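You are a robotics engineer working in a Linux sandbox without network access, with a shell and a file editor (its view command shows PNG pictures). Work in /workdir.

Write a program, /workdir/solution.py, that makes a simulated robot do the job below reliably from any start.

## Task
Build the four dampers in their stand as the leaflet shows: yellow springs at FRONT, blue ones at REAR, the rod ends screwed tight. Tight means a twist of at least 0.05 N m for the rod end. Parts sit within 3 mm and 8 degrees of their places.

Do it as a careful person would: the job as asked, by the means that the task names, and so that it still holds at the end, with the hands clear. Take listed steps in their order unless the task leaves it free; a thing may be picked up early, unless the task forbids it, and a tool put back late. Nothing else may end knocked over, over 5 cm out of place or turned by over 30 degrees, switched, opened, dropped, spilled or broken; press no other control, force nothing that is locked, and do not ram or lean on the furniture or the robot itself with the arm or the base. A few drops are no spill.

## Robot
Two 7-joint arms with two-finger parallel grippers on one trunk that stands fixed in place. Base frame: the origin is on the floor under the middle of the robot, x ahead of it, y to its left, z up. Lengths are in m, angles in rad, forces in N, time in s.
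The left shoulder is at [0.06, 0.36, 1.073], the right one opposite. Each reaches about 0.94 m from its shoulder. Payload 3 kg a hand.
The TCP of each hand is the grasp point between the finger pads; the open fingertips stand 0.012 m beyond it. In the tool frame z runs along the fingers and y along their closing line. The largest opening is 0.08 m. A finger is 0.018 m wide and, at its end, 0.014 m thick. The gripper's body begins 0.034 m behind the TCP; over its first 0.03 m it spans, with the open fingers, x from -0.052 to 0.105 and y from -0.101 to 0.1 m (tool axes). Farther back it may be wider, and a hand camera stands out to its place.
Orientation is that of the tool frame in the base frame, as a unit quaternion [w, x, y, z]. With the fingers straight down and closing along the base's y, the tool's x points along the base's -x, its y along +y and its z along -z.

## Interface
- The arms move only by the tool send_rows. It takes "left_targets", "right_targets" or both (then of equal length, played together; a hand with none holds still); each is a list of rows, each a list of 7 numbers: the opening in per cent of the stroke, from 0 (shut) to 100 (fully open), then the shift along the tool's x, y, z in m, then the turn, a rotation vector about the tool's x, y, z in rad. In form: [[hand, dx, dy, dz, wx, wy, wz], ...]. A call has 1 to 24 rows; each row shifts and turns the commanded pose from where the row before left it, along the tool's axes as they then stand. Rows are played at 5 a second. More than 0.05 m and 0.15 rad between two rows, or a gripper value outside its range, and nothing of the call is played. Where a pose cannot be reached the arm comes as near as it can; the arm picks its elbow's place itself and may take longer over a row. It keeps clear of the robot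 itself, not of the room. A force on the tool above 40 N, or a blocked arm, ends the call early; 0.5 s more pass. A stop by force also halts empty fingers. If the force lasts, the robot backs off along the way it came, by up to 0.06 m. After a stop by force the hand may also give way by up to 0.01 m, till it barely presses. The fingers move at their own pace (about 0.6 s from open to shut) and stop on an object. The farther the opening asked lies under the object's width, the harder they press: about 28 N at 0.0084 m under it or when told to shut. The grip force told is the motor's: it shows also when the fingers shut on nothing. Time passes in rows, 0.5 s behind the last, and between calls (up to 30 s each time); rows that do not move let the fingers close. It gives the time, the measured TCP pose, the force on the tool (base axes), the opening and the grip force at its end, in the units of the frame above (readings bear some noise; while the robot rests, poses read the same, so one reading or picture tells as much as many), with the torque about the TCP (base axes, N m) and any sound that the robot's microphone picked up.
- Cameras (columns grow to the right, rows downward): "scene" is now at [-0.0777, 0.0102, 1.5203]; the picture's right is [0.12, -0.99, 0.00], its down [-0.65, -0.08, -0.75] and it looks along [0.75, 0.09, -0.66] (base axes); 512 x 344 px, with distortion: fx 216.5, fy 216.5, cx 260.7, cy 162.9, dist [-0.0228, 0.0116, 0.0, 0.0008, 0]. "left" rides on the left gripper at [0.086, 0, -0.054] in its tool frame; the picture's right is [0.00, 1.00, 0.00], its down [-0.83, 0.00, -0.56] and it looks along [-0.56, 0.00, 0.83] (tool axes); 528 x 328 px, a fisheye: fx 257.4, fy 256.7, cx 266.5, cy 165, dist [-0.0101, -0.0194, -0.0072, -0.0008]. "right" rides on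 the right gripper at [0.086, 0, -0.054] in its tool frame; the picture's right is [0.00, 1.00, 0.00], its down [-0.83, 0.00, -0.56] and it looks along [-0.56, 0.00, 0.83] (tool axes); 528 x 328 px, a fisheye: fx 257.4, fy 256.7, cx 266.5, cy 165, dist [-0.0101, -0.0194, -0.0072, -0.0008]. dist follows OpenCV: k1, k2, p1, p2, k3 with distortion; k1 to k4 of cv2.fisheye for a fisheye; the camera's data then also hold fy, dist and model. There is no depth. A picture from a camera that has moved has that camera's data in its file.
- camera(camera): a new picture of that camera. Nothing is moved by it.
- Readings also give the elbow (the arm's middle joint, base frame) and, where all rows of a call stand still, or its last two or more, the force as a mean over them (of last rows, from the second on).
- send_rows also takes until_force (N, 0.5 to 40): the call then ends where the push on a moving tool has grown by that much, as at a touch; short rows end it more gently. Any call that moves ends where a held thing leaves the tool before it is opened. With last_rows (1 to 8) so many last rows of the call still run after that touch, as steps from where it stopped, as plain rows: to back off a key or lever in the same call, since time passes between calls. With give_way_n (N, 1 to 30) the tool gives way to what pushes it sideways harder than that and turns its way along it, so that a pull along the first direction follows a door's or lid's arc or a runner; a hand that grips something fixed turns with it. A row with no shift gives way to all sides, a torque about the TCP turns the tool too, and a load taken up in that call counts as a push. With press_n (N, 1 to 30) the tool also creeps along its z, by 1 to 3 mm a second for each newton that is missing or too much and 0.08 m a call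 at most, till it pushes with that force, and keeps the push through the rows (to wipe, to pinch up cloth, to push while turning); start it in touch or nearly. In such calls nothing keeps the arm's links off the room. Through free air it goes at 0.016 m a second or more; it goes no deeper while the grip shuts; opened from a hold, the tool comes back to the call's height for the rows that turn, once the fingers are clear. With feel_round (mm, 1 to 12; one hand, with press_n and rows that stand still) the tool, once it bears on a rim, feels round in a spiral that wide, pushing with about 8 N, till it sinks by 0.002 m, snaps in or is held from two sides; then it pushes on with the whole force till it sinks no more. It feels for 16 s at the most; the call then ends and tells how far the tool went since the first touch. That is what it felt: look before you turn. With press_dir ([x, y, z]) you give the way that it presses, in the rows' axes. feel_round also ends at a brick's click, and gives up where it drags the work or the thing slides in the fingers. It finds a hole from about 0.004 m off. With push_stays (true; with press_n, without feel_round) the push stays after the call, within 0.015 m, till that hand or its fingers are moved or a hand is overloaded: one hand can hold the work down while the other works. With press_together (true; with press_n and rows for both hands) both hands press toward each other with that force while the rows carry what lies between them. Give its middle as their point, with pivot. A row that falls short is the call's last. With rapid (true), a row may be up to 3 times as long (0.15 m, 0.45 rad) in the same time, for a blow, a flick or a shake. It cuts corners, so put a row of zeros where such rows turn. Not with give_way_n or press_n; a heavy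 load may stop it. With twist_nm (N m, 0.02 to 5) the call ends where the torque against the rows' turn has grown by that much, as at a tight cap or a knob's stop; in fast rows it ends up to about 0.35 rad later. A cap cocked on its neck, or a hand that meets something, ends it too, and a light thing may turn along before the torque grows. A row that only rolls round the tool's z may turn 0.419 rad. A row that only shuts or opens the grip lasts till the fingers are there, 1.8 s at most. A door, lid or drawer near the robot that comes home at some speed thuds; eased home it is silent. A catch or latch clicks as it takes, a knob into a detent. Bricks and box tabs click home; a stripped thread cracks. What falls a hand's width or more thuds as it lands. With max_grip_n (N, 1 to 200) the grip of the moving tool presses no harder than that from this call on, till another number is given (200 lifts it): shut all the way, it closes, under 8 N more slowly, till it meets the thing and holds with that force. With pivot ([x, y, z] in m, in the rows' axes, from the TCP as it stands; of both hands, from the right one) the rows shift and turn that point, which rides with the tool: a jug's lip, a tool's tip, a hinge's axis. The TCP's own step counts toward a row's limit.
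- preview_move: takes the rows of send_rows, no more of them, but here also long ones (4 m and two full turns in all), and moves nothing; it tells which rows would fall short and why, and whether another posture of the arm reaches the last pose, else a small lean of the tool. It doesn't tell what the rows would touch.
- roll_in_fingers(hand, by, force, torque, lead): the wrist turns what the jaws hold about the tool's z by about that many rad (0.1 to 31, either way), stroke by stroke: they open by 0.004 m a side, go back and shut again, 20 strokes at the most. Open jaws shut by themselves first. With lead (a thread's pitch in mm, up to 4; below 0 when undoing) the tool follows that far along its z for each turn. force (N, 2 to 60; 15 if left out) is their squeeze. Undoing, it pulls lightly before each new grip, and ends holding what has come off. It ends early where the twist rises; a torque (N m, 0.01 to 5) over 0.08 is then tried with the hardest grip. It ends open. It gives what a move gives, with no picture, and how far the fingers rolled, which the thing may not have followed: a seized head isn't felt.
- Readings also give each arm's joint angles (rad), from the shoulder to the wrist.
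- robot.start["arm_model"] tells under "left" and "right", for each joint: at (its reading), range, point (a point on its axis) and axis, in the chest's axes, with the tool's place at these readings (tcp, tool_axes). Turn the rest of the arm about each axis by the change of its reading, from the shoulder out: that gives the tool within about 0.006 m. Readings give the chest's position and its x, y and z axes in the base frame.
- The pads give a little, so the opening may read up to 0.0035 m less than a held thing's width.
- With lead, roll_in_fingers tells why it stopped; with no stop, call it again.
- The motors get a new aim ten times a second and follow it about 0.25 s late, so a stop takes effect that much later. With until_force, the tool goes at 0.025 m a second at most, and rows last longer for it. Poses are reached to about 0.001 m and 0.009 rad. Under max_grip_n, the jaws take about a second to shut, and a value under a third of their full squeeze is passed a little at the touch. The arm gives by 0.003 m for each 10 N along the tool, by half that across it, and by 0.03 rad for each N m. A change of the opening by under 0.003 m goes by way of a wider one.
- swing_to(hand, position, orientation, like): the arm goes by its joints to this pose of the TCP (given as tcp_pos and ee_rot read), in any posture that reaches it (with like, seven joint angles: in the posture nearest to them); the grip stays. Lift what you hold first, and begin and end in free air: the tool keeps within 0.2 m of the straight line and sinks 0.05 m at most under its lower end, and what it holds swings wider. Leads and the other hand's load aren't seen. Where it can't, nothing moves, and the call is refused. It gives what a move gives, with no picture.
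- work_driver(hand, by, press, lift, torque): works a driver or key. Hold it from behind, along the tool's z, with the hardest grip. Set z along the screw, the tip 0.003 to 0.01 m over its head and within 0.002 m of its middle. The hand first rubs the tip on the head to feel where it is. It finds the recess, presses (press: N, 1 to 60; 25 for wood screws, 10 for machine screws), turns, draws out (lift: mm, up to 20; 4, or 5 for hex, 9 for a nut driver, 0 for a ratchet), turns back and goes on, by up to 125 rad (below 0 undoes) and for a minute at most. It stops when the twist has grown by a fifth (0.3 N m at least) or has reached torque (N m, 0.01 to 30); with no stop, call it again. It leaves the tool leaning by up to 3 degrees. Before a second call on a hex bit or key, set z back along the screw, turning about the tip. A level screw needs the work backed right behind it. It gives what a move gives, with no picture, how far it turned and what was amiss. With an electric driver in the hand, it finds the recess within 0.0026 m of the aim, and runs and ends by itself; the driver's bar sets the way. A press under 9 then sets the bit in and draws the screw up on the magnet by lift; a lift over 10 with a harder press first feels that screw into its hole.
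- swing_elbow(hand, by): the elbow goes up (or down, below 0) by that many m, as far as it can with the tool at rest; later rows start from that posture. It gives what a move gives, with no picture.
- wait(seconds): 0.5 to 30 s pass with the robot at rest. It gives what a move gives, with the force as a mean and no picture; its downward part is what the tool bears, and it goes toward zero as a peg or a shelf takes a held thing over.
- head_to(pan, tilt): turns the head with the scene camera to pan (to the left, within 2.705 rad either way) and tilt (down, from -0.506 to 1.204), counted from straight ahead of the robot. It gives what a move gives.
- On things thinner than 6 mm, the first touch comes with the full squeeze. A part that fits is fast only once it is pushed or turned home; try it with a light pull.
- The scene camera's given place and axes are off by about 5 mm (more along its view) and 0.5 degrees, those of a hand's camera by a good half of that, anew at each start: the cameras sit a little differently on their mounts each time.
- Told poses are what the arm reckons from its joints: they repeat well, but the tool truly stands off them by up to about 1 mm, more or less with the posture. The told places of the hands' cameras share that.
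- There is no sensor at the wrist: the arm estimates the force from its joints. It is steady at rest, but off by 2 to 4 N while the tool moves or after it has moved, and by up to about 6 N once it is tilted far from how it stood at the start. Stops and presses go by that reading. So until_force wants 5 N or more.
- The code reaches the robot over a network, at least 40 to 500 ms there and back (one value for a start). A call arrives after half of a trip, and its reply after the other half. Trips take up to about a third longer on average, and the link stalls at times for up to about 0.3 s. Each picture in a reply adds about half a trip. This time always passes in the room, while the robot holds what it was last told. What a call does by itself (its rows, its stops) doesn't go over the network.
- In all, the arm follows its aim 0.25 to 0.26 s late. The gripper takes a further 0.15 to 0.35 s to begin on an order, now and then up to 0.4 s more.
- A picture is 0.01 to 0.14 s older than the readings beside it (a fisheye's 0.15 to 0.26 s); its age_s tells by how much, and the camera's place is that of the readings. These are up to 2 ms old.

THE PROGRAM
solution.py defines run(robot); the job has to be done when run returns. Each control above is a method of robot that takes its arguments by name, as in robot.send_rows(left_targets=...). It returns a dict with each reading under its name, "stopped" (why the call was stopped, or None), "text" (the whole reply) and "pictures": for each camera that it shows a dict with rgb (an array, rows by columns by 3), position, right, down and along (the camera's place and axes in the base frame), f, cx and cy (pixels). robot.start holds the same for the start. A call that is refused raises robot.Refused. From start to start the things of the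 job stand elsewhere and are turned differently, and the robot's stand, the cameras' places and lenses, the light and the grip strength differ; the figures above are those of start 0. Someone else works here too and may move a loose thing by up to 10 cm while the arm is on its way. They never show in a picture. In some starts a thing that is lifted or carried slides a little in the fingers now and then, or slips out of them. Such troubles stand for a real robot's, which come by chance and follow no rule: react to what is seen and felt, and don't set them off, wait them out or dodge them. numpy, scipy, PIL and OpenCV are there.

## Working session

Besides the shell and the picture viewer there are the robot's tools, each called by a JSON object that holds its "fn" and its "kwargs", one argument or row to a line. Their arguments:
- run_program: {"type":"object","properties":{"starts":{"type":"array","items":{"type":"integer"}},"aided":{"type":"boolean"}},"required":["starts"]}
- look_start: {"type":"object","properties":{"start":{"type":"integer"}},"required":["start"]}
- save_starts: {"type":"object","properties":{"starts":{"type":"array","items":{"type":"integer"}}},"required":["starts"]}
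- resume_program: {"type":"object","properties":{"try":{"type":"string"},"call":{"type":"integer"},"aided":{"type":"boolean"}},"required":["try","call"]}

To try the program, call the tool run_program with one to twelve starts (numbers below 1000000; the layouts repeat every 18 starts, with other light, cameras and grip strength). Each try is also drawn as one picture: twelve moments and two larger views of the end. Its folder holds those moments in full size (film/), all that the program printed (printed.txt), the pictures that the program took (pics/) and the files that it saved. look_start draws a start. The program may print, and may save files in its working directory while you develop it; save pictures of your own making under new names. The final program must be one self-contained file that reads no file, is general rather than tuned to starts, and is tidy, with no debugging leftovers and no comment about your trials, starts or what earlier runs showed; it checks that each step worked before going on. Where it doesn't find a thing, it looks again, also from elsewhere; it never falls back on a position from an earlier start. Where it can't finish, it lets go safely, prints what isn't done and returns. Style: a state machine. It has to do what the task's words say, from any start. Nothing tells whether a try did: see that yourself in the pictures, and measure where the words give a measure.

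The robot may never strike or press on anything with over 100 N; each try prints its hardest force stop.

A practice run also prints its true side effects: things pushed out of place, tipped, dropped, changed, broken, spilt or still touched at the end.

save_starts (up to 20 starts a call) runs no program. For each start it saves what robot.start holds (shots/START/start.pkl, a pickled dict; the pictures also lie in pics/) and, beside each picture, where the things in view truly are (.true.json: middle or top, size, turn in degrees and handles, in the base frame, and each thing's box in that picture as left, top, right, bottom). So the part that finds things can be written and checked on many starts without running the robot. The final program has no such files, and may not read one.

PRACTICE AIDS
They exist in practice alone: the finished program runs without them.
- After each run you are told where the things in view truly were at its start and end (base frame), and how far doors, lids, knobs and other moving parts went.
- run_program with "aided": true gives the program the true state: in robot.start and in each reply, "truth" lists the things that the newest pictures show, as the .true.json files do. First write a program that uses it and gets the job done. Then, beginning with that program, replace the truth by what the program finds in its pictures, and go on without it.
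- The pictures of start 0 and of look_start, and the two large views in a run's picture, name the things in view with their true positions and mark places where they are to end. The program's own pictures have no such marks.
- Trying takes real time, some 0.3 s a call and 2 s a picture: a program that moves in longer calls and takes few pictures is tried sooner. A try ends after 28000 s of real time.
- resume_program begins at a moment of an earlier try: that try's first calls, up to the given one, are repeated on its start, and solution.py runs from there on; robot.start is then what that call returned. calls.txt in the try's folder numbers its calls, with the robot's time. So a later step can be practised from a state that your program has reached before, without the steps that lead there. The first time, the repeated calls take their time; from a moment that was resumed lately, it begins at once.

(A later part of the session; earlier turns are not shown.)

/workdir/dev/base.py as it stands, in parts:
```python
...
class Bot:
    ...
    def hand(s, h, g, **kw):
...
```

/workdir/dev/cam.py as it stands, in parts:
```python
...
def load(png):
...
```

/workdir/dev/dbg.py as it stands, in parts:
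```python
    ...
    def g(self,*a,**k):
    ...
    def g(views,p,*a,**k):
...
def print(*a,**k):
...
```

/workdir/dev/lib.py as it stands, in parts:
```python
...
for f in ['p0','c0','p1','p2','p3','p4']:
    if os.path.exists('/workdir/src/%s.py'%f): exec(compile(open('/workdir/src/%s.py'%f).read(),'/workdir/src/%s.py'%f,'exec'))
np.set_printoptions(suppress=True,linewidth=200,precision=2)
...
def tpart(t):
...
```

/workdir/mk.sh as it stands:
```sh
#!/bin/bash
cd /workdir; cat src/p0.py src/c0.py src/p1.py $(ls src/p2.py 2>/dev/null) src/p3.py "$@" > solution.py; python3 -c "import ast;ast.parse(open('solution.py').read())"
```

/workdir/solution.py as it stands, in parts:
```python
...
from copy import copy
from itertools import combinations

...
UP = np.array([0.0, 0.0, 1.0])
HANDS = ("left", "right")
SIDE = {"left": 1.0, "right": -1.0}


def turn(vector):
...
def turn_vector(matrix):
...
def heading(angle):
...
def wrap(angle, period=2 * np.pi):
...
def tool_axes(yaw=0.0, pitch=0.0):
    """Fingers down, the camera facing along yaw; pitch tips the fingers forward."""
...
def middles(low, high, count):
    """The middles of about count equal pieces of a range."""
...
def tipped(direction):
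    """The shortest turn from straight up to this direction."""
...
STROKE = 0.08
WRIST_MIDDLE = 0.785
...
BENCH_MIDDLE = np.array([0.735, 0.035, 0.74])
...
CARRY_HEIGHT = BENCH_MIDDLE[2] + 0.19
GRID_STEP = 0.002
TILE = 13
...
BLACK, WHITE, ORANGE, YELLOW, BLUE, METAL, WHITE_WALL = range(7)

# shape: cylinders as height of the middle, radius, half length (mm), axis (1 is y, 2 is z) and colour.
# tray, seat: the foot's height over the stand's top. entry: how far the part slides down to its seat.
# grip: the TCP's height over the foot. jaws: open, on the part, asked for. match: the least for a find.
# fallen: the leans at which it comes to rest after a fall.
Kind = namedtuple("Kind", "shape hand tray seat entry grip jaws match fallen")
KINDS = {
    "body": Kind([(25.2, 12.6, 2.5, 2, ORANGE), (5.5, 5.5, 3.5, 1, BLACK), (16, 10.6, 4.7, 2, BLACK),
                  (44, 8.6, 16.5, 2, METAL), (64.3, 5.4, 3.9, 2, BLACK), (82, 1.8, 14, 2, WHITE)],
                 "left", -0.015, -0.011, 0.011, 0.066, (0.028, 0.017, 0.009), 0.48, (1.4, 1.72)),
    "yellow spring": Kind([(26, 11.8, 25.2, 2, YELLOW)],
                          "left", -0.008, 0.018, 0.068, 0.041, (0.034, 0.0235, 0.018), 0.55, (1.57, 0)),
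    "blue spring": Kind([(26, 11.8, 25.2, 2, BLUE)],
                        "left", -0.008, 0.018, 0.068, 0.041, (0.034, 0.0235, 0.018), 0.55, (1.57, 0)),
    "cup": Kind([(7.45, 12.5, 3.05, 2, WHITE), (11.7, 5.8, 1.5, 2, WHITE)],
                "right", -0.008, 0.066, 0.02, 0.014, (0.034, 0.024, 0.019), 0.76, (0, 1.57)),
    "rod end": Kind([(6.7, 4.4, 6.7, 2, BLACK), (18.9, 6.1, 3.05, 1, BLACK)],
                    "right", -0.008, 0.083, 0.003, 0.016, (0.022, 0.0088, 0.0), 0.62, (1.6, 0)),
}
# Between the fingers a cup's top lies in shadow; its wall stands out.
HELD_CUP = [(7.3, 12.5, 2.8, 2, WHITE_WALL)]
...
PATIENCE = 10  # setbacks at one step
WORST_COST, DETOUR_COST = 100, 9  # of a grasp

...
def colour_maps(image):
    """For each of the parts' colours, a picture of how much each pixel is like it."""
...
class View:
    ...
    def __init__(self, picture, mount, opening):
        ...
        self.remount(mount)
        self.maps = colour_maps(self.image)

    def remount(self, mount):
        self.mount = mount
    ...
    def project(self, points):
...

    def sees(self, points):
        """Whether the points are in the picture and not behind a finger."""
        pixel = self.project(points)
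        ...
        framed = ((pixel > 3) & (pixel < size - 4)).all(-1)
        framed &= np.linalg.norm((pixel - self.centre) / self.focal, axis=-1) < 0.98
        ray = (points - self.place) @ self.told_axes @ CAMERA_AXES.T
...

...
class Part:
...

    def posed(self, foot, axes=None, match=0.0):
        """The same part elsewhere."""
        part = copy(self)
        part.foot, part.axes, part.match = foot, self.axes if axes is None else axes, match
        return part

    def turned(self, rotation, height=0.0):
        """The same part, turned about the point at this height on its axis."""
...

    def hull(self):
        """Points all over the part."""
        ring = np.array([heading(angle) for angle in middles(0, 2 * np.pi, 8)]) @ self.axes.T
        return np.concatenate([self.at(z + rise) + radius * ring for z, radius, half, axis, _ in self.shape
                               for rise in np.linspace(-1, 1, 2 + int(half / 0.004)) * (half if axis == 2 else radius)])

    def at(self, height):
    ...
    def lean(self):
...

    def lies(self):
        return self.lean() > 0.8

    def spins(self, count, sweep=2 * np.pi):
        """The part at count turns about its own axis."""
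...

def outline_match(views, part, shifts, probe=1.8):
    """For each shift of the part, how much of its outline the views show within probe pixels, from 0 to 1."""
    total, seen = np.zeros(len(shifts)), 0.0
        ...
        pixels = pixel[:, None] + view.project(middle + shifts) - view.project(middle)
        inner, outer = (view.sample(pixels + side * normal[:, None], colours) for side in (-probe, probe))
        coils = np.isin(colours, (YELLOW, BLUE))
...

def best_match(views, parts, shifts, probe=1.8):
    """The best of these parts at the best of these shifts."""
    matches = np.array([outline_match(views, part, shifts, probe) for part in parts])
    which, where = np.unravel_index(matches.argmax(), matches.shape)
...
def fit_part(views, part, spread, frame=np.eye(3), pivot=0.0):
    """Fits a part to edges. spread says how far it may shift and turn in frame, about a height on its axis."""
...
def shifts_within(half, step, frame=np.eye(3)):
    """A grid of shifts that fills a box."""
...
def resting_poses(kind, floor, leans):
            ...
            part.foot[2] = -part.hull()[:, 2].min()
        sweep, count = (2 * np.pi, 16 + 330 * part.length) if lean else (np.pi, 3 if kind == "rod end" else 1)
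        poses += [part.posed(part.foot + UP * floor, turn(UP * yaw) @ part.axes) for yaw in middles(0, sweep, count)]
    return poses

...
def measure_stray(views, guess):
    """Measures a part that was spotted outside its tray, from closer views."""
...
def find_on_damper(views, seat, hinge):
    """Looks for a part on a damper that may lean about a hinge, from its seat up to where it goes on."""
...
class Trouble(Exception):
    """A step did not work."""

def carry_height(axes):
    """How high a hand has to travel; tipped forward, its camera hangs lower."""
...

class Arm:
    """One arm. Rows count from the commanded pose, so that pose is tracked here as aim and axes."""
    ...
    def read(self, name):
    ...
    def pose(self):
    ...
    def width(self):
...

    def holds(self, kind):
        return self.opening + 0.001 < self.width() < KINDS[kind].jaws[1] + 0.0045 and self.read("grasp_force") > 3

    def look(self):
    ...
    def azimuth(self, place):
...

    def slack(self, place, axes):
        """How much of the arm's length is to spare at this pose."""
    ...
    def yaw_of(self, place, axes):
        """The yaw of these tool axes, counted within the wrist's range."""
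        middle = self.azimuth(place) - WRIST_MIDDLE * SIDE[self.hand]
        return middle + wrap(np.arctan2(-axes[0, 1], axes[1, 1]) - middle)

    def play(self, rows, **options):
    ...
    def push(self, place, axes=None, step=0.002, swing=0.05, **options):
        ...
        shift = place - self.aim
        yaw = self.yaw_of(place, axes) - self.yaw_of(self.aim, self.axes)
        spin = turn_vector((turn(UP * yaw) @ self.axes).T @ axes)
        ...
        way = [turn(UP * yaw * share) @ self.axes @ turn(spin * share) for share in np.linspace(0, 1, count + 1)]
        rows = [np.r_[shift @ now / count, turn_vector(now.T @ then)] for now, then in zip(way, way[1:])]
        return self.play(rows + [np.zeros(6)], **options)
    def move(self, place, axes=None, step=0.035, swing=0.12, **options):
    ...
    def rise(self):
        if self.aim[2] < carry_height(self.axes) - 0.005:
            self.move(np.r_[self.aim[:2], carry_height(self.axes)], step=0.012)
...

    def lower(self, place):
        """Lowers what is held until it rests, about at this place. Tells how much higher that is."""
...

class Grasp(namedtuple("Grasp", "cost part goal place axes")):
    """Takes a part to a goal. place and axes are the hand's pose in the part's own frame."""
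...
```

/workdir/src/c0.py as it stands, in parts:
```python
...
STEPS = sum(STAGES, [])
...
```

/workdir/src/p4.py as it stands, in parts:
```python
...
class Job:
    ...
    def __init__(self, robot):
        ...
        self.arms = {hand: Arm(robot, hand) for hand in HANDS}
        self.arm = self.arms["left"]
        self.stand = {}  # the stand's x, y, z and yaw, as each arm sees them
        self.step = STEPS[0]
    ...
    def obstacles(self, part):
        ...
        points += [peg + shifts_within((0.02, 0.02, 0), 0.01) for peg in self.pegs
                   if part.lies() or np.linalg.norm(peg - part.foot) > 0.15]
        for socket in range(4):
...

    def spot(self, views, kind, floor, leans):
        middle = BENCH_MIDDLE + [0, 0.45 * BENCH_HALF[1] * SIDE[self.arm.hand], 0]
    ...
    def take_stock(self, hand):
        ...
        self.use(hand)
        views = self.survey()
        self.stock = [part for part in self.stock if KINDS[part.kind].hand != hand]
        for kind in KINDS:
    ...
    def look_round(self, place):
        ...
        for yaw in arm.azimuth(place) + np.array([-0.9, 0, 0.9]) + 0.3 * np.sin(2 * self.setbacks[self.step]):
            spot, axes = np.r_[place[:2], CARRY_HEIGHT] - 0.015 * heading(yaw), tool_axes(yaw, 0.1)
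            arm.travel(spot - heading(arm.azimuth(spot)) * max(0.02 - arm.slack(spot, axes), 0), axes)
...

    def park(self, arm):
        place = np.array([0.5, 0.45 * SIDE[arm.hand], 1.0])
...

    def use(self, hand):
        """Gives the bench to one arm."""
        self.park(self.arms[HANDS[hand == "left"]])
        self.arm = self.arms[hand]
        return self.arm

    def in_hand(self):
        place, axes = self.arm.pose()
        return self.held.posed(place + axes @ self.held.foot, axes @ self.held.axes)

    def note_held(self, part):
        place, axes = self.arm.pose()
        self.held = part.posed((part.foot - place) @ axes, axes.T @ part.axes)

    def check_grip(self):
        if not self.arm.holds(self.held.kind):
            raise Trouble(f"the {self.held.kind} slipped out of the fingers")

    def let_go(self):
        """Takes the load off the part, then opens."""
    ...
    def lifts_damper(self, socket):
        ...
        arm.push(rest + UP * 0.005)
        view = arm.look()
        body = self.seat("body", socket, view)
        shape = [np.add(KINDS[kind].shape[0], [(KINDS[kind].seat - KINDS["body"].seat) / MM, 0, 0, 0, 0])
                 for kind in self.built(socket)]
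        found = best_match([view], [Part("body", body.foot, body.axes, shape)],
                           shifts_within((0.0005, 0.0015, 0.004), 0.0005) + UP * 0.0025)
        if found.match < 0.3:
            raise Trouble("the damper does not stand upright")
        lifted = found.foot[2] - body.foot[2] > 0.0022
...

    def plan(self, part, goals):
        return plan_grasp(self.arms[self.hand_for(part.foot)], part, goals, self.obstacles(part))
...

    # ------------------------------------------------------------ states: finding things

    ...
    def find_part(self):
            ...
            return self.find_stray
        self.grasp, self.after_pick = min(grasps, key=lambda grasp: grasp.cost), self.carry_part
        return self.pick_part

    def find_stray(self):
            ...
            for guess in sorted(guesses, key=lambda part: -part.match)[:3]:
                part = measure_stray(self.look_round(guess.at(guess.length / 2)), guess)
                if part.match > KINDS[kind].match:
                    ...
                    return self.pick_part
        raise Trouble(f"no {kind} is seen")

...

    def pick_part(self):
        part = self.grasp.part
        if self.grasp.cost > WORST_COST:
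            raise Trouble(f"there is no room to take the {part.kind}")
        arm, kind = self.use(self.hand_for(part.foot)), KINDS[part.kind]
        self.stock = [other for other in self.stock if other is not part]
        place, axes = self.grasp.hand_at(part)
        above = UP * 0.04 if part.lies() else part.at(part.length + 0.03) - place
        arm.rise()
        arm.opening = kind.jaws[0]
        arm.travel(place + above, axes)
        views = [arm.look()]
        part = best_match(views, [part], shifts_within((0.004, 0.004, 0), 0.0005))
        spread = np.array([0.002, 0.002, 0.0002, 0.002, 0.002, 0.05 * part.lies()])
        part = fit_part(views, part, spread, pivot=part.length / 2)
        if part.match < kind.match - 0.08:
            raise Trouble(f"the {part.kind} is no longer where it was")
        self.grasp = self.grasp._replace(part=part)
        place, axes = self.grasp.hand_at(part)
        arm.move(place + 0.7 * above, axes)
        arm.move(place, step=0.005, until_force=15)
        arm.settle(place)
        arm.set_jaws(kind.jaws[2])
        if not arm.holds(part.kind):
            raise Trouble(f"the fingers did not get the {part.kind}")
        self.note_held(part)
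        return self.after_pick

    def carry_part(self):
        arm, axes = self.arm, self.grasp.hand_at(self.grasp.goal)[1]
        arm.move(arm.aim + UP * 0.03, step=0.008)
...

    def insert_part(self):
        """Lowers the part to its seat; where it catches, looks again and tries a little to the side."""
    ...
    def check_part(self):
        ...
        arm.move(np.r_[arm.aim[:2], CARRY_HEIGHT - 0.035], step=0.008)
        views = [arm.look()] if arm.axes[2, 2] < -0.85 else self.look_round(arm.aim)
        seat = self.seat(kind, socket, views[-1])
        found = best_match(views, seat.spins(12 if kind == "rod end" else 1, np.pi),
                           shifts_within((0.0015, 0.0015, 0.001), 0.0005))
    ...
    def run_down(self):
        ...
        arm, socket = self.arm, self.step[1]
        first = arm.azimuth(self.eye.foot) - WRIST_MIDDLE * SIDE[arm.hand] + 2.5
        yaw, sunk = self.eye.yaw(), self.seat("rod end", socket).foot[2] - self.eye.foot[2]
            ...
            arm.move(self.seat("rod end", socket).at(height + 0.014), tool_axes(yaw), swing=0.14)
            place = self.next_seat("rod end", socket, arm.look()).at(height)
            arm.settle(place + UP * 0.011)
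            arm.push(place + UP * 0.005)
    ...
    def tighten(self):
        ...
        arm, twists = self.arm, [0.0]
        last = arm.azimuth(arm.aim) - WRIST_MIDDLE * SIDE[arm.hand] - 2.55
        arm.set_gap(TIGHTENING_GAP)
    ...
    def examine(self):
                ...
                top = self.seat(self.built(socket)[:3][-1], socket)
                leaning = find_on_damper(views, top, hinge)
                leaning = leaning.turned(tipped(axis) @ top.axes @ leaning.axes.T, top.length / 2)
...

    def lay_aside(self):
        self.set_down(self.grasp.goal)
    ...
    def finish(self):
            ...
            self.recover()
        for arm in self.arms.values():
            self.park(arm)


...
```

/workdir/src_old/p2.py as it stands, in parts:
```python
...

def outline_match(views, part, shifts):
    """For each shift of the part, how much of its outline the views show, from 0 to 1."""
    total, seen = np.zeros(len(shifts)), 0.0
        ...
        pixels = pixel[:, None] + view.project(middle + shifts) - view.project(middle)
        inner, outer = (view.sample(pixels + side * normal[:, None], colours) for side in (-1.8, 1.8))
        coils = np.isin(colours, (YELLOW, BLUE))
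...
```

View /workdir/tmp/m.png

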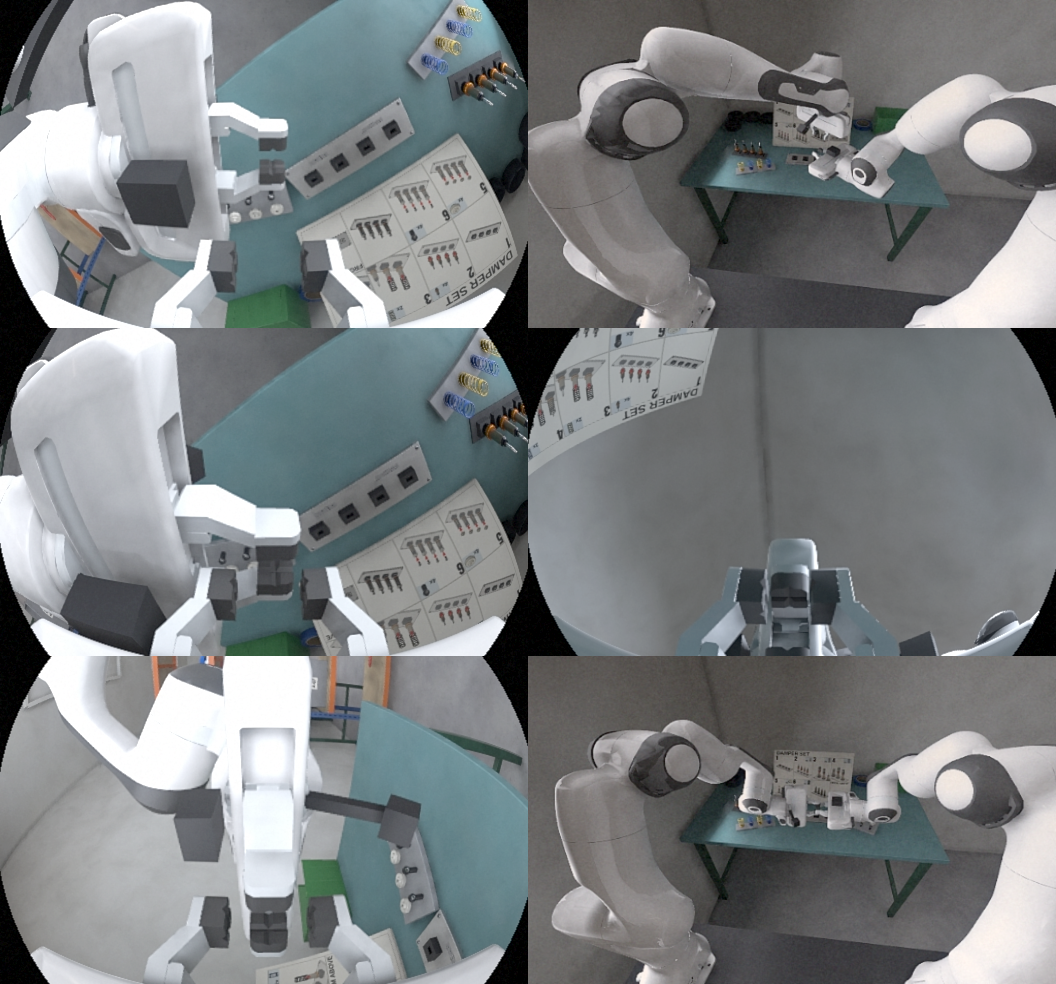

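```bash
cd /workdir && rm -rf src_old && cp -r src src_old && cat > tmp/ed.py <<'E'
import re
def sub(f,a,b,n=1):
    p='/workdir/src/%s.py'%f; s=open(p).read(); assert s.count(a)>=1 and (n==0 or s.count(a)==n),(f,a,s.count(a)); open(p,'w').write(s.replace(a,b))
def between(f,a,b,new):
    p='/workdir/src/%s.py'%f; s=open(p).read(); i=s.index(a); j=s.index(b,i+1) if b else len(s); open(p,'w').write(s[:i]+new+s[j:])
E
cat > tmp/e1.py <<'E'
exec(open('tmp/ed.py').read())
sub('p0','from itertools import combinations','from itertools import combinations, product')
sub('p0','SIDE = {"left": 1.0, "right": -1.0}','SIDE = {"left": 1.0, "right": -1.0}\nOTHER = {"left": "right", "right": "left"}')
sub('c0','GRID_STEP = 0.002','MEETING_PLACE = BENCH_MIDDLE + [-0.085, 0.0, 0.23]\nGRID_STEP = 0.002')
between('c0','# shape: cyl','# Between the','''# shape: cylinders as height of the middle, radius, half length (mm), axis (1 is y, 2 is z) and colour.
# tray, seat: the foot's height over the stand's top. entry: how far the part slides down to its seat.
# grip, low_grip: the TCP's height over the foot, for a hand that puts the part on and one that passes it on.
# jaws: open, on the part, asked for. match: the least for a find. fallen: its leans at rest after a fall.
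Kind = namedtuple("Kind", "shape hand tray seat entry grip low_grip jaws match fallen")
KINDS = {
    "body": Kind([(25.2, 12.6, 2.5, 2, ORANGE), (5.5, 5.5, 3.5, 1, BLACK), (16, 10.6, 4.7, 2, BLACK),
                  (44, 8.6, 16.5, 2, METAL), (64.3, 5.4, 3.9, 2, BLACK), (82, 1.8, 14, 2, WHITE)],
                 "left", -0.015, -0.011, 0.011, 0.066, 0.04, (0.028, 0.017, 0.009), 0.48, (1.4, 1.72)),
    "yellow spring": Kind([(26, 11.8, 25.2, 2, YELLOW)],
                          "left", -0.008, 0.018, 0.068, 0.041, 0.014, (0.034, 0.0235, 0.018), 0.55, (1.57, 0)),
    "blue spring": Kind([(26, 11.8, 25.2, 2, BLUE)],
                        "left", -0.008, 0.018, 0.068, 0.041, 0.014, (0.034, 0.0235, 0.018), 0.55, (1.57, 0)),
    "cup": Kind([(7.45, 12.5, 3.05, 2, WHITE), (11.7, 5.8, 1.5, 2, WHITE)],
                "right", -0.008, 0.066, 0.02, 0.014, 0.003, (0.034, 0.025, 0.019), 0.76, (0, 1.57, 3.14)),
    "rod end": Kind([(6.7, 4.4, 6.7, 2, BLACK), (18.9, 6.1, 3.05, 1, BLACK)],
                    "right", -0.008, 0.083, 0.003, 0.016, -0.002, (0.022, 0.0088, 0.0), 0.62, (1.6, 0)),
}
''')
sub('c0','WORST_COST, DETOUR_COST = 100, 9','WORST_COST, DETOUR_COST = 100, 30')
# views
sub('p1','''        self.maps = colour_maps(self.image)
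''','''        self.maps = colour_maps(self.image)
        self.hidden = np.zeros(self.image.shape[:2], np.uint8)
''')
sub('p1','''    def sees(self, points):
        """Whether the points are in the picture and not behind a finger."""''','''    def hide(self, points):
        """Blinds the view to the patch that these points cover."""
        cv2.fillConvexPoly(self.hidden, cv2.convexHull(self.project(points).round().astype(np.int32)), 1)

    def sees(self, points):
        """Whether the points are in the picture, and neither hidden nor behind a finger."""''')
sub('p1','''        framed &= np.linalg.norm((pixel''','''        framed &= self.hidden.T[tuple(np.moveaxis(np.clip(pixel + 0.5, 0, size - 1).astype(int), -1, 0))] == 0
        framed &= np.linalg.norm((pixel''')
# parts
sub('p2','''    def posed(self, foot, axes=None, match=0.0):
        """The same part elsewhere."""
        part = copy(self)
        part.foot, part.axes, part.match = foot, self.axes if axes is None else axes, match
''','''    def posed(self, foot, axes=None, match=None):
        """The same part elsewhere."""
        part = copy(self)
        part.foot, part.axes, part.match = foot, self.axes if axes is None else axes, match or self.match
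''')
sub('p2','''    def hull(self):
        """Points all over the part."""
        ring = np.array([heading(angle) for angle in middles(0, 2 * np.pi, 8)]) @ self.axes.T
        return np.concatenate([self.at(z + rise) + radius * ring for z, radius, half, axis, _ in self.shape
''','''    def hull(self, margin=0.0):
        """Points all over the part."""
        ring = np.array([heading(angle) for angle in middles(0, 2 * np.pi, 8)]) @ self.axes.T
        return np.concatenate([self.at(z + rise) + (radius + margin) * ring for z, radius, half, axis, _ in self.shape
''')
sub('p2','''    def lies(self):
        return self.lean() > 0.8
''','''    def stands(self):
        return self.lean() < 0.8

    def lies(self):
        return 0.8 <= self.lean() < 2.4

    def bearing(self):
        """Where the top of a lying part points."""
        return np.arctan2(self.axes[1, 2], self.axes[0, 2])
''')
sub('p2','''def outline_match(views, part, shifts, probe=1.8):
    """For each shift of the part, how much of its outline the views show within probe pixels, from 0 to 1."""''','''def outline_match(views, part, shifts):
    """For each shift of the part, how much of its outline the views show, from 0 to 1."""''')
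sub('p2','(-probe, probe)','(-1.8, 1.8)'); sub('p2','shifts, probe=1.8)','shifts)'); sub('p2','shifts, probe)','shifts)')
sub('p2','''        sweep, count = (2 * np.pi, 16 + 330 * part.length) if lean else (np.pi, 3 if kind == "rod end" else 1)
        poses += [part.posed(part.foot + UP * floor, turn(UP * yaw) @ part.axes) for yaw in middles(0, sweep, count)]
''','''        yaws = middles(0, 2 * np.pi, 16 + 330 * part.length if part.lies() else 3 if kind == "rod end" else 1)
        poses += [part.posed(part.foot + UP * floor, turn(UP * yaw) @ part.axes) for yaw in yaws]
''')
# arms
between('p3','def carry_height','class Arm','')
sub('p3','carry_height(self.axes)','CARRY_HEIGHT',0); sub('p3','carry_height(axes)','CARRY_HEIGHT',0)
sub('p3','''    def holds(self, kind):
        return self.opening + 0.001 < self.width() < KINDS[kind].jaws[1] + 0.0045 and self.read("grasp_force") > 3
''','''    def holds(self, grasp):
        return self.opening + 0.001 < self.width() < grasp.opening - 0.005 and self.read("grasp_force") > 3
''')
sub('p3','''        middle = self.azimuth(place) - WRIST_MIDDLE * SIDE[self.hand]
        return middle + wrap(np.arctan2(-axes[0, 1], axes[1, 1]) - middle)
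''','''        middle = self.middle_yaw(place)
        return middle + wrap(np.arctan2(-axes[0, 1] - axes[1, 0], axes[1, 1] - axes[0, 0]) - middle)
''')
sub('p3','''    def slack(''','''    def middle_yaw(self, place):
        """The tool's yaw at which the wrist is in the middle of its range."""
        return self.azimuth(place) - WRIST_MIDDLE * SIDE[self.hand]

    def slack(''')
between('p3','''        yaw = self.yaw_of(place, axes) - self''','''        rows = [np.r_''','''        start, end = (turn_vector(tipped(-frame[:, 2])) + UP * self.yaw_of(spot, frame)
                      for spot, frame in ((self.aim, self.axes), (place, axes)))
        count = int(max(np.linalg.norm(shift) / step, np.linalg.norm(end - start) / swing)) + 1
        way = [turn([x, y, 0]) @ tool_axes(yaw) for x, y, yaw in np.linspace(start, end, count + 1)]
''')
sub('p3','''    def lower(self, place):''','''    def park(self):
        """Goes aside, and puts the elbow back into its first posture."""
        place, axes = np.array([0.5, 0.45 * SIDE[self.hand], 1.0]), tool_axes(0, 0.1)
        if np.linalg.norm(self.aim - place) < 0.01:
            return
        self.travel(place, axes)
        self.reply = self.robot.swing_to(hand=self.hand, position=place.tolist(),
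                                         orientation=np.roll(Rotation.from_matrix(axes).as_quat(), 1).tolist(),
                                         like=list(self.robot.start[f"{self.hand}_joint angles"]))
        self.aim, self.axes = self.pose()

    def lower(self, place):''')
between('p3','class Grasp(',None,'''class Grasp(namedtuple("Grasp", "cost hand part goal place axes opening")):
    """Takes a part to a goal. place and axes are the hand's pose in the part's own frame."""

    def hand_at(self, part):
        return part.foot + part.axes @ self.place, part.axes @ self.axes


def cheapest(grasps):
    return min(grasps, key=lambda grasp: grasp.cost)


def hand_boxes(opening):
    """The hand's shape in the tool frame, as rows of x from, to; |y| from, to; z from, to."""
    half = opening / 2
    return np.array([
        [-0.022, 0.022, 0, 0.102, -0.1, -0.034], [-0.052, -0.028, 0, 0.016, -0.083, -0.043],
        [0.07, 0.105, 0, 0.022, -0.08, -0.046], [0, 0.09, 0, 0.015, -0.11, -0.065],
        [-0.05, 0.05, 0, 0.05, -0.27, -0.1], [-0.012, 0.012, half, half + 0.026, -0.034, -0.018],
        [-0.011, 0.011, half, half + 0.02, -0.018, -0.01], [-0.009, 0.009, half, half + 0.014, -0.01, 0.012]])


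def hand_hull(place, axes, opening):
    """Points all over a hand at this pose."""
    shares = shifts_within((0.5, 0.5, 0.5), 1 / 6) + 0.5
    points = np.concatenate([box[::2] + shares * (box[1::2] - box[::2]) for box in hand_boxes(opening)])
    return place + np.r_[points, points * [1, -1, 1]] @ axes.T


def clearance(place, axes, opening, points):
    """The least distance, up to a centimetre, between the hand at this pose and the points or the bench."""
    boxes = hand_boxes(opening)
    up = np.array([axes[2, 0], -abs(axes[2, 1]), axes[2, 2]])
    least = place[2] + np.minimum(boxes[:, ::2] * up, boxes[:, 1::2] * up).sum(1).min() - BENCH_MIDDLE[2] + 0.003
    local = (points - place) @ axes
    local = local[local[:, 2] < 0.022]
    local[:, 1] = np.abs(local[:, 1])
    gaps = np.maximum(boxes[:, None, ::2] - local, local - boxes[:, None, 1::2])
    distances = np.linalg.norm(np.maximum(gaps, 0), axis=-1) + np.minimum(gaps.max(-1), 0)
    return distances.min(initial=min(least, 0.01))


def pose_cost(arm, place, axes, opening, obstacles):
    """How bad a pose of the hand is."""
    slack = min(arm.slack(place, axes), arm.slack(np.r_[place[:2], CARRY_HEIGHT], axes))
    yaw, tilt = arm.yaw_of(place, axes), np.arccos(np.clip(-axes[2, 2], -1, 1))
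    sideways = abs(axes[:, 2] @ heading(arm.azimuth(place) + np.pi / 2))
    if slack < 0.012 or abs(yaw - arm.middle_yaw(place)) > 2.65 - sideways:
        return np.inf
    gap = clearance(place, axes, opening, obstacles)
    return (max(0.005 - gap, 0) * 1000 + max(0.001 - gap, 0) * 20000 + max(0.025 - slack, 0) * 100
            + 0.3 * abs(yaw) + tilt + tilt ** 2 + 8 * sideways ** 2)


def fingertip_depth(pitch):
    return 0.012 * np.cos(pitch) + 0.009 * abs(np.sin(pitch))


def top_grips(part, offered=False):
    """The ways to hold a part from its top, each as cost, place, axes and opening."""
    kind = KINDS[part.kind]
    count = 36 if part.kind != "rod end" else 4 if offered else 2
    for lift, pitch, k in product((0, 0.005) if offered else (0,), np.arange(0, 0.51, 0.1), range(count)):
        place = part.at(kind.grip + lift + fingertip_depth(pitch) - fingertip_depth(0))
        yield 600 * lift, place, part.axes @ tool_axes(2 * np.pi * k / count, pitch), kind.jaws[0]


def fallen_grips(part, height, skews, most_pitch):
    """The ways to take up a fallen part at this height on its axis. Jaws that close askew turn it."""
    floor, jaws = max(part.hull()[:, 2].min(), BENCH_MIDDLE[2]), KINDS[part.kind].jaws
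    yaws = part.bearing() + np.array([0, np.pi]) if part.lies() else middles(0, 2 * np.pi, 12)
    for yaw, skew, pitch in product(yaws, skews, np.arange(-most_pitch, most_pitch + 0.01, 0.1)):
        lowest = floor + 0.0015 + fingertip_depth(pitch)
        opening = part.length + 0.014 if abs(skew) > 1 and part.kind != "cup" else jaws[0] + 0.03 * abs(skew)
        for lift in (0, 0.007) if part.length > 0.03 else (0,):
            if opening < STROKE:
                place = np.r_[part.at(height)[:2], max(part.at(height)[2], lowest + lift)]
                yield 400 * lift + 3 * abs(skew), place, tool_axes(yaw + skew, pitch), opening


def rate_grips(arm, part, grips, obstacles):
    """The grips as grasps that have no goal yet, the best first."""
    return sorted((Grasp(cost + pose_cost(arm, place, axes, opening, obstacles), arm.hand, part, None,
                         (place - part.foot) @ part.axes, part.axes.T @ axes, opening)
                   for cost, place, axes, opening in grips), key=lambda grasp: grasp.cost)


def plan_grasp(arm, part, grips, goals, obstacles):
    """The grip that leaves the hand most room both where the part is and at one of the goals."""
    grasps, known = rate_grips(arm, part, grips, obstacles), {}
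    best = grasps[0]._replace(cost=np.inf)
    for grasp, goal in product(grasps, goals):
        if grasp.cost >= min(best.cost, WORST_COST):
            break
        place, axes = grasp.hand_at(goal)
        key = tuple(np.round(np.r_[place, axes.ravel(), grasp.opening], 3))
        if key not in known:
            known[key] = pose_cost(arm, place, axes, grasp.opening, obstacles)
        best = cheapest([best, grasp._replace(cost=grasp.cost + known[key], goal=goal)])
    return best


''')
# job
sub('p4','''                   if part.lies() or np''','''                   if not part.stands() or np''')
sub('p4','''    def spot(self, views''','''    def without_dampers(self, views):
        """Blinds views to what is built already."""
        for view, socket in product(views, range(4)):
            if self.built(socket):
                view.hide(np.concatenate([self.seat(kind, socket).hull(0.004) for kind in self.built(socket)]))
        return views

    def spot(self, views''')
sub('p4','''        views = self.survey()
        self.stock''','''        views = self.without_dampers(self.survey())
        self.stock''')
between('p4','    def park(self, arm)','    def in_hand','''    def use(self, hand):
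        """Gives the bench to one arm."""
        self.arm, other = self.arms[hand], self.arms[OTHER[hand]]
        if np.linalg.norm(other.aim - self.arm.aim) < 0.15:
            other.set_jaws(self.grasp.opening)
            other.move(other.aim - 0.12 * other.axes[:, 2], step=0.01)
        other.park()
        if self.held is None and abs(self.arm.read("joint angles")[2]) > 0.7:
            self.arm.park()
        return self.arm

''')
sub('p4','self.arm.holds(self.held.kind)','self.arm.holds(self.grasp)'); sub('p4','arm.holds(self.held.kind)','arm.holds(self.grasp)')
sub('p4','''    def let_go(self):''','''    def lift_out(self):
        self.arm.move(self.arm.aim + UP * 0.03, step=0.008)
        self.check_grip()

    def let_go(self):''')
sub('p4','''    def check_grip(self):''','''    def close_on(self, grasp):
        """Brings a hand that hovers over a part to its grasp and shuts it."""
        arm, place = self.arms[grasp.hand], grasp.hand_at(grasp.part)[0]
        arm.move(place, step=0.005, until_force=15)
        arm.settle(place)
        arm.set_jaws(KINDS[grasp.part.kind].jaws[2])
        if not arm.holds(grasp):
            raise Trouble(f"the fingers did not get the {grasp.part.kind}")
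        self.arm, self.grasp = arm, grasp
        self.note_held(grasp.part)

    def check_grip(self):''')
between('p4','    def plan(self, part, goals)','    # ------------------------------------------------------------ states: finding','''    # ------------------------------------------------------------ planning

    def plan_to_seat(self, part, giving=None):
        """Plans to put a part on the step's damper; giving is the grasp of a hand that holds it out."""
        goals, obstacles = self.seat(*self.step).spins(2 if part.kind == "body" else 36), self.obstacles(part)
        if giving:
            obstacles = np.r_[obstacles, hand_hull(*giving.hand_at(part), KINDS[part.kind].jaws[1])]
        arm = self.arms[OTHER[giving.hand] if giving else self.hand_for(part.foot)]
        return plan_grasp(arm, part, top_grips(part, bool(giving)), goals, obstacles)

    def plan_to_pass(self, part):
        """Plans to take up a fallen part by its lower end and to hold its top out to the other hand."""
        obstacles, grasps, plans = self.obstacles(part), [], []
        ways = [part, part.turned(turn(UP * np.pi), part.length / 2)] if "spring" in part.kind else [part]
        for arm, way in product(self.arms.values(), ways):
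            grips = fallen_grips(way, KINDS[part.kind].low_grip, [0], 0.1 if part.kind == "rod end" else 0.4)
            grasps += rate_grips(arm, way, grips, obstacles)
        for grasp in sorted(grasps, key=lambda grasp: grasp.cost):
            if plans and grasp.cost + 8 > min(cheapest(plans).cost, WORST_COST):
                break
            pitch = np.clip(np.arctan2(-grasp.axes[2, 0], -grasp.axes[2, 2]), -np.pi / 2, np.pi / 2)
            axes = tool_axes(-SIDE[grasp.hand] * np.sign(pitch) * np.pi / 2, pitch) @ grasp.axes.T
            goal = part.posed(MEETING_PLACE - axes @ grasp.place, axes)
            plans.append(grasp._replace(goal=goal, cost=grasp.cost + self.plan_to_seat(goal, grasp).cost))
        return cheapest(plans)

    def plan_to_shift(self, part):
        """Plans to lay a fallen part that is hard to get at on a clear spot, its top away from the robot."""
        obstacles, goals = self.obstacles(part), []
        for spot in MEETING_PLACE + shifts_within((0.03, 0.15, 0), 0.03):
            for bearing in (-0.8, 0, 0.8):
                goal = part.turned(turn(UP * (bearing - part.bearing())))
                goal.foot += np.r_[(spot - goal.at(part.length / 2))[:2], BENCH_MIDDLE[2] - part.hull()[:, 2].min()]
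                goals.append(goal)
        goals.sort(key=lambda goal: -cdist(goal.hull(), obstacles).min())
        grips = list(fallen_grips(part, 0.48 * part.length, (0, -0.35, 0.35, -0.7, 0.7, -1.57, 1.57), 0.7))
        return cheapest(plan_grasp(arm, part, grips, goals[:9], obstacles) for arm in self.arms.values())

''')
sub('p4','min(grasps, key=lambda grasp: grasp.cost), self.carry_part','cheapest(grasps), self.carry_part')
between('p4','''                part = measure_stray(''','''        raise Trouble(f"no {kind} is seen")''','''                part = measure_stray(self.without_dampers(self.look_round(guess.at(guess.length / 2))), guess)
                if part.match < KINDS[kind].match:
                    continue
                self.stock = [other for other in self.stock if np.linalg.norm(other.foot - part.foot) > 0.015]
                if part.stands():
                    self.grasp, self.after_pick = self.plan_to_seat(part), self.carry_part
                else:
                    self.grasp, self.after_pick = self.plan_to_pass(part), self.hold_out
                    detour = self.plan_to_shift(part)
                    if detour.cost + DETOUR_COST < self.grasp.cost:
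                        self.grasp, self.after_pick = detour, self.lay_aside
                return self.pick_part
''')
between('p4','    def pick_part','    def insert_part','''    def pick_part(self):
        grasp, part = self.grasp, self.grasp.part
        if grasp.cost > WORST_COST:
            raise Trouble(f"there is no room to take the {part.kind}")
        arm = self.use(grasp.hand)
        self.stock = [other for other in self.stock if other is not part]
        place, axes = grasp.hand_at(part)
        above = part.at(part.length + 0.03) - place if part.stands() else UP * 0.04
        arm.rise()
        arm.opening = grasp.opening
        arm.travel(place + above, axes)
        views = [arm.look()]
        found = best_match(views, [part], shifts_within((0.004, 0.004, 0), 0.0005))
        spread = np.array([0.002, 0.002, 0.0002, 0.002, 0.002, 0.05 * part.lies()])
        found = fit_part(views, found, spread, pivot=part.length / 2)
        if found.match < min(KINDS[part.kind].match, part.match) - 0.08:
            raise Trouble(f"the {part.kind} is no longer where it was")
        place, axes = grasp.hand_at(found)
        arm.move(place + 0.7 * above, axes)
        self.close_on(grasp._replace(part=found))
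        return self.after_pick

    def carry_part(self):
        axes = self.grasp.hand_at(self.grasp.goal)[1]
        self.lift_out()
        self.arm.travel(self.seat(*self.step).at(KINDS[self.step[0]].entry + 0.03) - axes @ self.held.foot, axes)
        self.check_grip()
        return self.insert_part

''')
sub('p4','''        views = [arm.look()] if arm.axes[2, 2] < -0.85 else self.look_round(arm.aim)
        seat = self.seat(kind, socket, views[-1])
        found = best_match(views, ''','''        view = arm.look()
        seat = self.seat(kind, socket, view)
        found = best_match([view], ''')
sub('p4','arm.azimuth(self.eye.foot) - WRIST_MIDDLE * SIDE[arm.hand] + 2.5','arm.middle_yaw(self.eye.foot) + 2.5')
sub('p4','arm.azimuth(arm.aim) - WRIST_MIDDLE * SIDE[arm.hand] - 2.55','arm.middle_yaw(arm.aim) - 2.55')
sub('p4','''            place = self.next_seat("rod end", socket, arm.look()).at(height)
''','''            view = arm.look()
            seat = self.next_seat("rod end", socket, view)
            eye = best_match([view], seat.spins(24, np.pi), shifts_within((0.002, 0.002, 0.003), 0.0005) - UP * 0.002)
            if abs(wrap(eye.yaw() - yaw, np.pi)) > 0.4:
                yaw = eye.yaw()
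                continue
            place = seat.at(height)
''')
sub('p4','''        arm = self.arm
        if self.held is not None and''','''        arm = self.use(self.arm.hand)
        if self.held is not None and''')
between('p4','''                leaning = find_on_damper(views, top''','''                return self.pick_part
            break''','''                leaning = top.turned(tipped(axis), hinge[2] - top.foot[2])
                self.grasp = plan_grasp(self.arm, leaning, top_grips(leaning), [top], self.obstacles(top))
                self.after_pick = self.straighten
''')
sub('p4','''    def lay_aside(self):''','''    def hold_out(self):
        """Turns a fallen part's top toward the other hand."""
        self.lift_out()
        self.arm.travel(MEETING_PLACE, tool_axes())
        self.arm.move(*self.grasp.hand_at(self.grasp.goal))
        self.check_grip()
        if self.held.kind == "body":
            shifts = shifts_within((0.001, 0.002, 0.002), 0.0005)
            self.note_held(best_match([self.arm.look()], self.in_hand().spins(36, np.pi), shifts))
        return self.take_over

    def take_over(self):
        """The other hand measures the part that is held out, and takes it from its top."""
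        taker, part, views = self.arms[OTHER[self.arm.hand]], self.in_hand(), []
        taker.opening = self.grasp.opening
        for yaw in np.array([-2.3, -1.57, -0.8]) * SIDE[taker.hand]:
            taker.move(part.at(part.length + 0.06), tipped(part.axes[:, 2]) @ tool_axes(yaw))
            views.append(taker.look())
        found = best_match(views, [part], shifts_within((0.004, 0.004, 0.004), 0.0008))
        found = fit_part(views, found, np.array([0.002, 0.002, 0.002, 0.03, 0.03, 0.0]), pivot=part.length / 2)
        giving = self.grasp._replace(place=-self.held.foot @ self.held.axes, axes=self.held.axes.T)
        grasp = self.plan_to_seat(found if found.match > 0.4 else part, giving)
        if grasp.cost > WORST_COST:
            raise Trouble(f"there is no room to take the {part.kind} over")
        place, axes = grasp.hand_at(grasp.part)
        taker.move(taker.aim, axes)
        taker.move(place + 0.03 * grasp.part.axes[:, 2], step=0.01)
        self.close_on(grasp)
        self.use(taker.hand)
        return self.carry_part

    def lay_aside(self):''')
sub('p4','''        for arm in self.arms.values():
            self.park(arm)
''','''        self.use(self.arm.hand).park()
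''')
E
python3 tmp/e1.py && ./mk.sh src/p4.py && wc solution.py && cat dev/v7.py
```

```text
 1352  7927 67565 solution.py
exec(open('dev/lib.py').read())
class R: pass
for n in range(18):
    r=R(); r.start=pickle.load(open('shots/%d/start.pkl'%n,'rb')); j=Job(r); j.stand={h:np.array([.765,.0347,.76,0]) for h in HANDS}
    T={}
    for f in glob.glob('shots/%d/pics/*.true.json'%n):
        q=json.load(open(f))
        for t in (q if isinstance(q,list) else q['things']): T[tuple(t['centre'])]=t
    P=[tpart(t) for t in T.values()]; S=[p for p in P if 'spring' in p.kind]
    for p in np.random.default_rng(n).permutation(len(S))[:2]: S[p].kind='blue spring'
    j.stock=P; j.pegs=[np.r_[p.foot[:2],.752] for p in P]; o=[]; t0=time.time()
    for st in STEPS[:16]:
        j.step=st; G=[j.plan_to_seat(p) for p in j.stock if p.kind==st[0]]
        if not G: o.append('-'); j.done.add(st); continue
        g=min(G,key=lambda g:g.cost); j.stock.remove(g.part); j.done.add(st)
        o.append('%s%.0f/%d'%(j.hand_for(g.part.foot)[0],g.cost,round(10*np.arccos(-g.axes[2,2])) if g.goal else -1))
    print(n,*o,'%.0fs'%(time.time()-t0))
```

```bash
cd /workdir && cat > dev/v8.py <<'E'
exec(open('dev/lib.py').read())
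class R: pass
rng=np.random.default_rng(int(sys.argv[1]))
def setup(n,kind):
    r=R(); r.start=pickle.load(open('shots/%d/start.pkl'%n,'rb')); j=Job(r); j.stand={h:np.array([.765,.0347,.76,0]) for h in HANDS}
    T={}
    for f in glob.glob('shots/%d/pics/*.true.json'%n):
        q=json.load(open(f))
        for t in (q if isinstance(q,list) else q['things']): T[tuple(t['centre'])]=t
    P=[tpart(t) for t in T.values()]; j.pegs=[np.r_[p.foot[:2],.752] for p in P]
    k=['body','yellow spring','cup','rod end'].index(kind); j.done=set(STEPS[:4*k+4]); j.step=(kind,int(rng.integers(2 if k==1 else 4))); j.done.discard(j.step)
    j.stock=[p for p in P if ['body','yellow spring','cup','rod end'].index(p.kind)>k]; return j
for kind in sys.argv[2].split(','):
  o=[]
  for it in range(int(sys.argv[3])):
    j=setup(rng.integers(18),kind)
    while 1:
        p=resting_poses(kind,.74,[rng.choice([l for l in KINDS[kind].fallen if l])])[0]; p=p.turned(turn(UP*rng.uniform(0,7)),0.0)
        if kind=='body': p=p.spins(20)[rng.integers(20)]
        p.foot[:2]+=[rng.uniform(.6,.88),.035+SIDE[KINDS[kind].hand]*rng.uniform(-.15,.38)]-p.at(p.length/2)[:2]
        if cdist(p.hull()[:,:2],j.obstacles(p)[:,:2]).min()>0.009: break
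    t0=time.time(); a=j.plan_to_pass(p); t1=time.time(); b=j.plan_to_shift(p)
    o.append('(%d,%d b%d l%d) %s%.0f/%.0f %.0f+%.0fs'%(*p.at(p.length/2)[:2]*1e3,np.degrees(p.bearing()),np.degrees(p.lean()),a.hand[0],a.cost,b.cost,t1-t0,time.time()-t1))
  print(kind,*o,sep=' | ')
E
(python3 dev/v8.py 0 "body,cup" 16 & python3 dev/v8.py 1 "yellow spring,rod end" 16; wait)
```

```text
body | (604,316 b-69 l98) l1/1 0+0s | (840,-97 b-85 l80) linf/10 1+0s | (634,240 b-74 l80) l9/1 1+0s | (861,74 b-89 l80) linf/inf 1+0s | (642,123 b48 l80) l4/0 1+1s | (723,390 b-74 l98) l1/1 0+0s | (604,286 b-157 l98) l12/2 16+1s | (868,80 b165 l80) linf/inf 1+0s | (640,100 b-105 l80) l9/1 4+1s | (864,-47 b-164 l98) linf/6 1+0s | (868,375 b-178 l80) l8/2 3+0s | (710,367 b-19 l80) l170/1 1+0s | (620,149 b-60 l98) l102/2 1+0s | (844,135 b72 l80) linf/60 1+0s | (635,-76 b-79 l80) l3/1 1+1s | (625,191 b-129 l98) r3/2 2+1s
cup | (876,88 b-73 l179) linf/15 0+0s | (855,150 b-178 l89) l203/20 1+0s | (691,-341 b-116 l179) r10/1 55+1s | (845,138 b88 l89) linf/inf 1+0s | (701,-36 b-179 l179) l7/2 1+1s | (713,184 b135 l179) l23/1 26+1s | (797,-250 b-25 l89) r13/1 10+0s | (718,-334 b68 l179) r8/1 0+1s | (855,-67 b-138 l89) linf/6 1+0s | (682,-221 b11 l179) r8/1 0+1s | (620,-67 b-113 l179) l7/1 1+2s | (611,-192 b-36 l179) r8/1 1+1s | (827,-343 b132 l89) r13/2 8+0s | (635,-199 b-34 l179) r8/1 0+1s | (841,-114 b-4 l89) r5/3 1+0s | (645,-283 b-71 l89) r7/1 1+0s
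yellow spring | (718,323 b40 l89) l8/1 1+0s | (656,24 b77 l89) r3/2 1+1s | (632,215 b122 l89) l6/3 5+1s | (856,-94 b161 l89) r52/7 1+0s | (653,-71 b-122 l89) r2/2 1+1s | (845,135 b-98 l89) linf/61 1+0s | (780,266 b-81 l89) l554/6 11+0s | (869,-35 b-121 l89) linf/inf 1+0s | (847,234 b-112 l89) l601/4 1+0s | (710,-111 b-12 l89) r1/2 1+1s | (629,220 b84 l89) r2/1 11+1s | (776,314 b-96 l89) l503/2 45+0s | (654,412 b133 l89) l503/2 25+0s | (620,21 b18 l89) r2/1 2+1s | (636,84 b-164 l89) l8/2 1+1s | (727,195 b-177 l89) l503/2 46+0s
rod end | (630,77 b64 l91) l7/1 0+0s | (816,-234 b-52 l91) r8/1 0+0s | (856,-180 b156 l91) linf/3 0+0s | (870,-27 b-22 l91) linf/inf 0+0s | (709,-331 b-105 l91) r8/2 0+0s | (863,78 b76 l91) linf/inf 0+0s | (738,-329 b-75 l91) r454/1 3+0s | (604,24 b-79 l91) r8/1 1+0s | (837,-136 b22 l91) r455/2 1+0s | (635,67 b108 l91) l8/2 0+0s | (821,-135 b73 l91) r96/2 2+0s | (751,-225 b-56 l91) r454/1 4+0s | (609,85 b162 l91) l8/2 0+1s | (677,113 b-154 l91) l8/2 0+0s | (653,-99 b-12 l91) r7/1 1+0s | (867,-237 b-58 l91) linf/4 1+0s
```

```bash
cd /workdir && cat > tmp/a.py <<'E'
import sys; sys.argv=['',0,'',0]
exec(open('dev/v8.py').read())
for kind,hand in (('yellow spring','left'),('rod end','right')):
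  for sock in range(4 if kind=='rod end' else 2):
    j=setup(0,kind); j.done.add(j.step); j.step=(kind,sock); j.done.discard(j.step)
    p=resting_poses(kind,.74,[1.57])[0]; p=p.turned(turn(UP*-p.bearing())); p.foot[:2]=[.65,.035]
    G=rate_grips(j.arms[hand],p,fallen_grips(p,KINDS[kind].low_grip,[0],0.),j.obstacles(p))
    for grasp in G:
        pitch = np.clip(np.arctan2(-grasp.axes[2, 0], -grasp.axes[2, 2]), -np.pi / 2, np.pi / 2)
        axes = tool_axes(-SIDE[grasp.hand] * np.sign(pitch) * np.pi / 2, pitch) @ grasp.axes.T
        goal = p.posed(MEETING_PLACE - axes @ grasp.place, axes); g=j.plan_to_seat(goal,grasp); a=j.arms[g.hand]
        print(kind,sock,'%.1f'%grasp.cost,'%.2f'%pitch,grasp.place*1e3,'%.1f'%g.cost,g.place*1e3,[(round(a.yaw_of(*g.hand_at(q)),2),round(pose_cost(a,*g.hand_at(q),g.opening,j.obstacles(goal)),1)) for q in (goal,g.goal)],round(np.arccos(-g.axes[2,2]),1))
E
python3 tmp/a.py
```

```text
yellow spring 0 0.5 1.57 [-0.    2.59 14.  ] 508.6 [ 0.   -0.   43.85] [(np.float64(1.22), np.float64(1.8)), (np.float64(1.22), np.float64(2.7))] 0.5
yellow spring 0 2.8 1.57 [-0.    9.59 14.01] 507.9 [ 0.   -0.   43.85] [(np.float64(0.17), np.float64(1.1)), (np.float64(1.22), np.float64(2.7))] 0.5
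yellow spring 0 135.2 -1.57 [-0.    2.59 14.  ] 508.6 [-0.   -0.   43.85] [(np.float64(1.22), np.float64(1.8)), (np.float64(1.22), np.float64(2.7))] 0.5
yellow spring 0 138.0 -1.57 [-0.    9.59 14.01] 508.3 [-0.   -0.   43.85] [(np.float64(1.05), np.float64(1.4)), (np.float64(1.22), np.float64(2.7))] 0.5
yellow spring 1 0.5 1.57 [-0.    2.59 14.  ] 66.2 [ 0.   -0.   48.56] [(np.float64(0.52), np.float64(0.7)), (np.float64(1.57), np.float64(62.5))] 0.4
yellow spring 1 2.8 1.57 [-0.    9.59 14.01] 66.2 [ 0.   -0.   48.56] [(np.float64(0.52), np.float64(0.7)), (np.float64(1.57), np.float64(62.5))] 0.4
yellow spring 1 122.6 -1.57 [-0.    2.59 14.  ] 7.0 [-0.   -0.   43.85] [(np.float64(1.22), np.float64(1.8)), (np.float64(1.22), np.float64(2.3))] 0.5
yellow spring 1 125.4 -1.57 [-0.    9.59 14.01] 6.7 [-0.   -0.   43.85] [(np.float64(1.05), np.float64(1.4)), (np.float64(1.22), np.float64(2.3))] 0.5
rod end 0 0.5 1.57 [ 0.    7.88 -1.99] 6.4 [ 0.   -0.   21.84] [(np.float64(-1.57), np.float64(0.6)), (np.float64(-0.0), np.float64(0.1))] 0.1
rod end 0 4.9 -1.57 [ 0.    7.88 -1.99] 6.4 [-0.   -0.   21.84] [(np.float64(-1.57), np.float64(0.6)), (np.float64(-0.0), np.float64(0.1))] 0.1
rod end 1 0.5 1.57 [ 0.    7.88 -1.99] 7.0 [ 0.   -0.   21.84] [(np.float64(-1.57), np.float64(0.6)), (np.float64(-1.75), np.float64(0.7))] 0.1
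rod end 1 4.4 -1.57 [ 0.    7.88 -1.99] 7.0 [-0.   -0.   21.84] [(np.float64(-1.57), np.float64(0.6)), (np.float64(-1.75), np.float64(0.7))] 0.1
rod end 2 0.5 1.57 [ 0.    7.88 -1.99] 123.1 [ 0.   -0.   23.56] [(np.float64(-1.57), np.float64(2.0)), (np.float64(-1.75), np.float64(17.9))] 0.4
rod end 2 4.9 -1.57 [ 0.    7.88 -1.99] 123.1 [-0.   -0.   23.56] [(np.float64(-1.57), np.float64(2.0)), (np.float64(-1.75), np.float64(17.9))] 0.4
rod end 3 0.5 1.57 [ 0.    7.88 -1.99] 454.2 [ 0.   -0.   23.12] [(np.float64(-1.57), np.float64(1.4)), (np.float64(-1.57), np.float64(2.0))] 0.3
rod end 3 4.9 -1.57 [ 0.    7.88 -1.99] 454.2 [-0.   -0.   23.12] [(np.float64(-1.57), np.float64(1.4)), (np.float64(-1.57), np.float64(2.0))] 0.3
```

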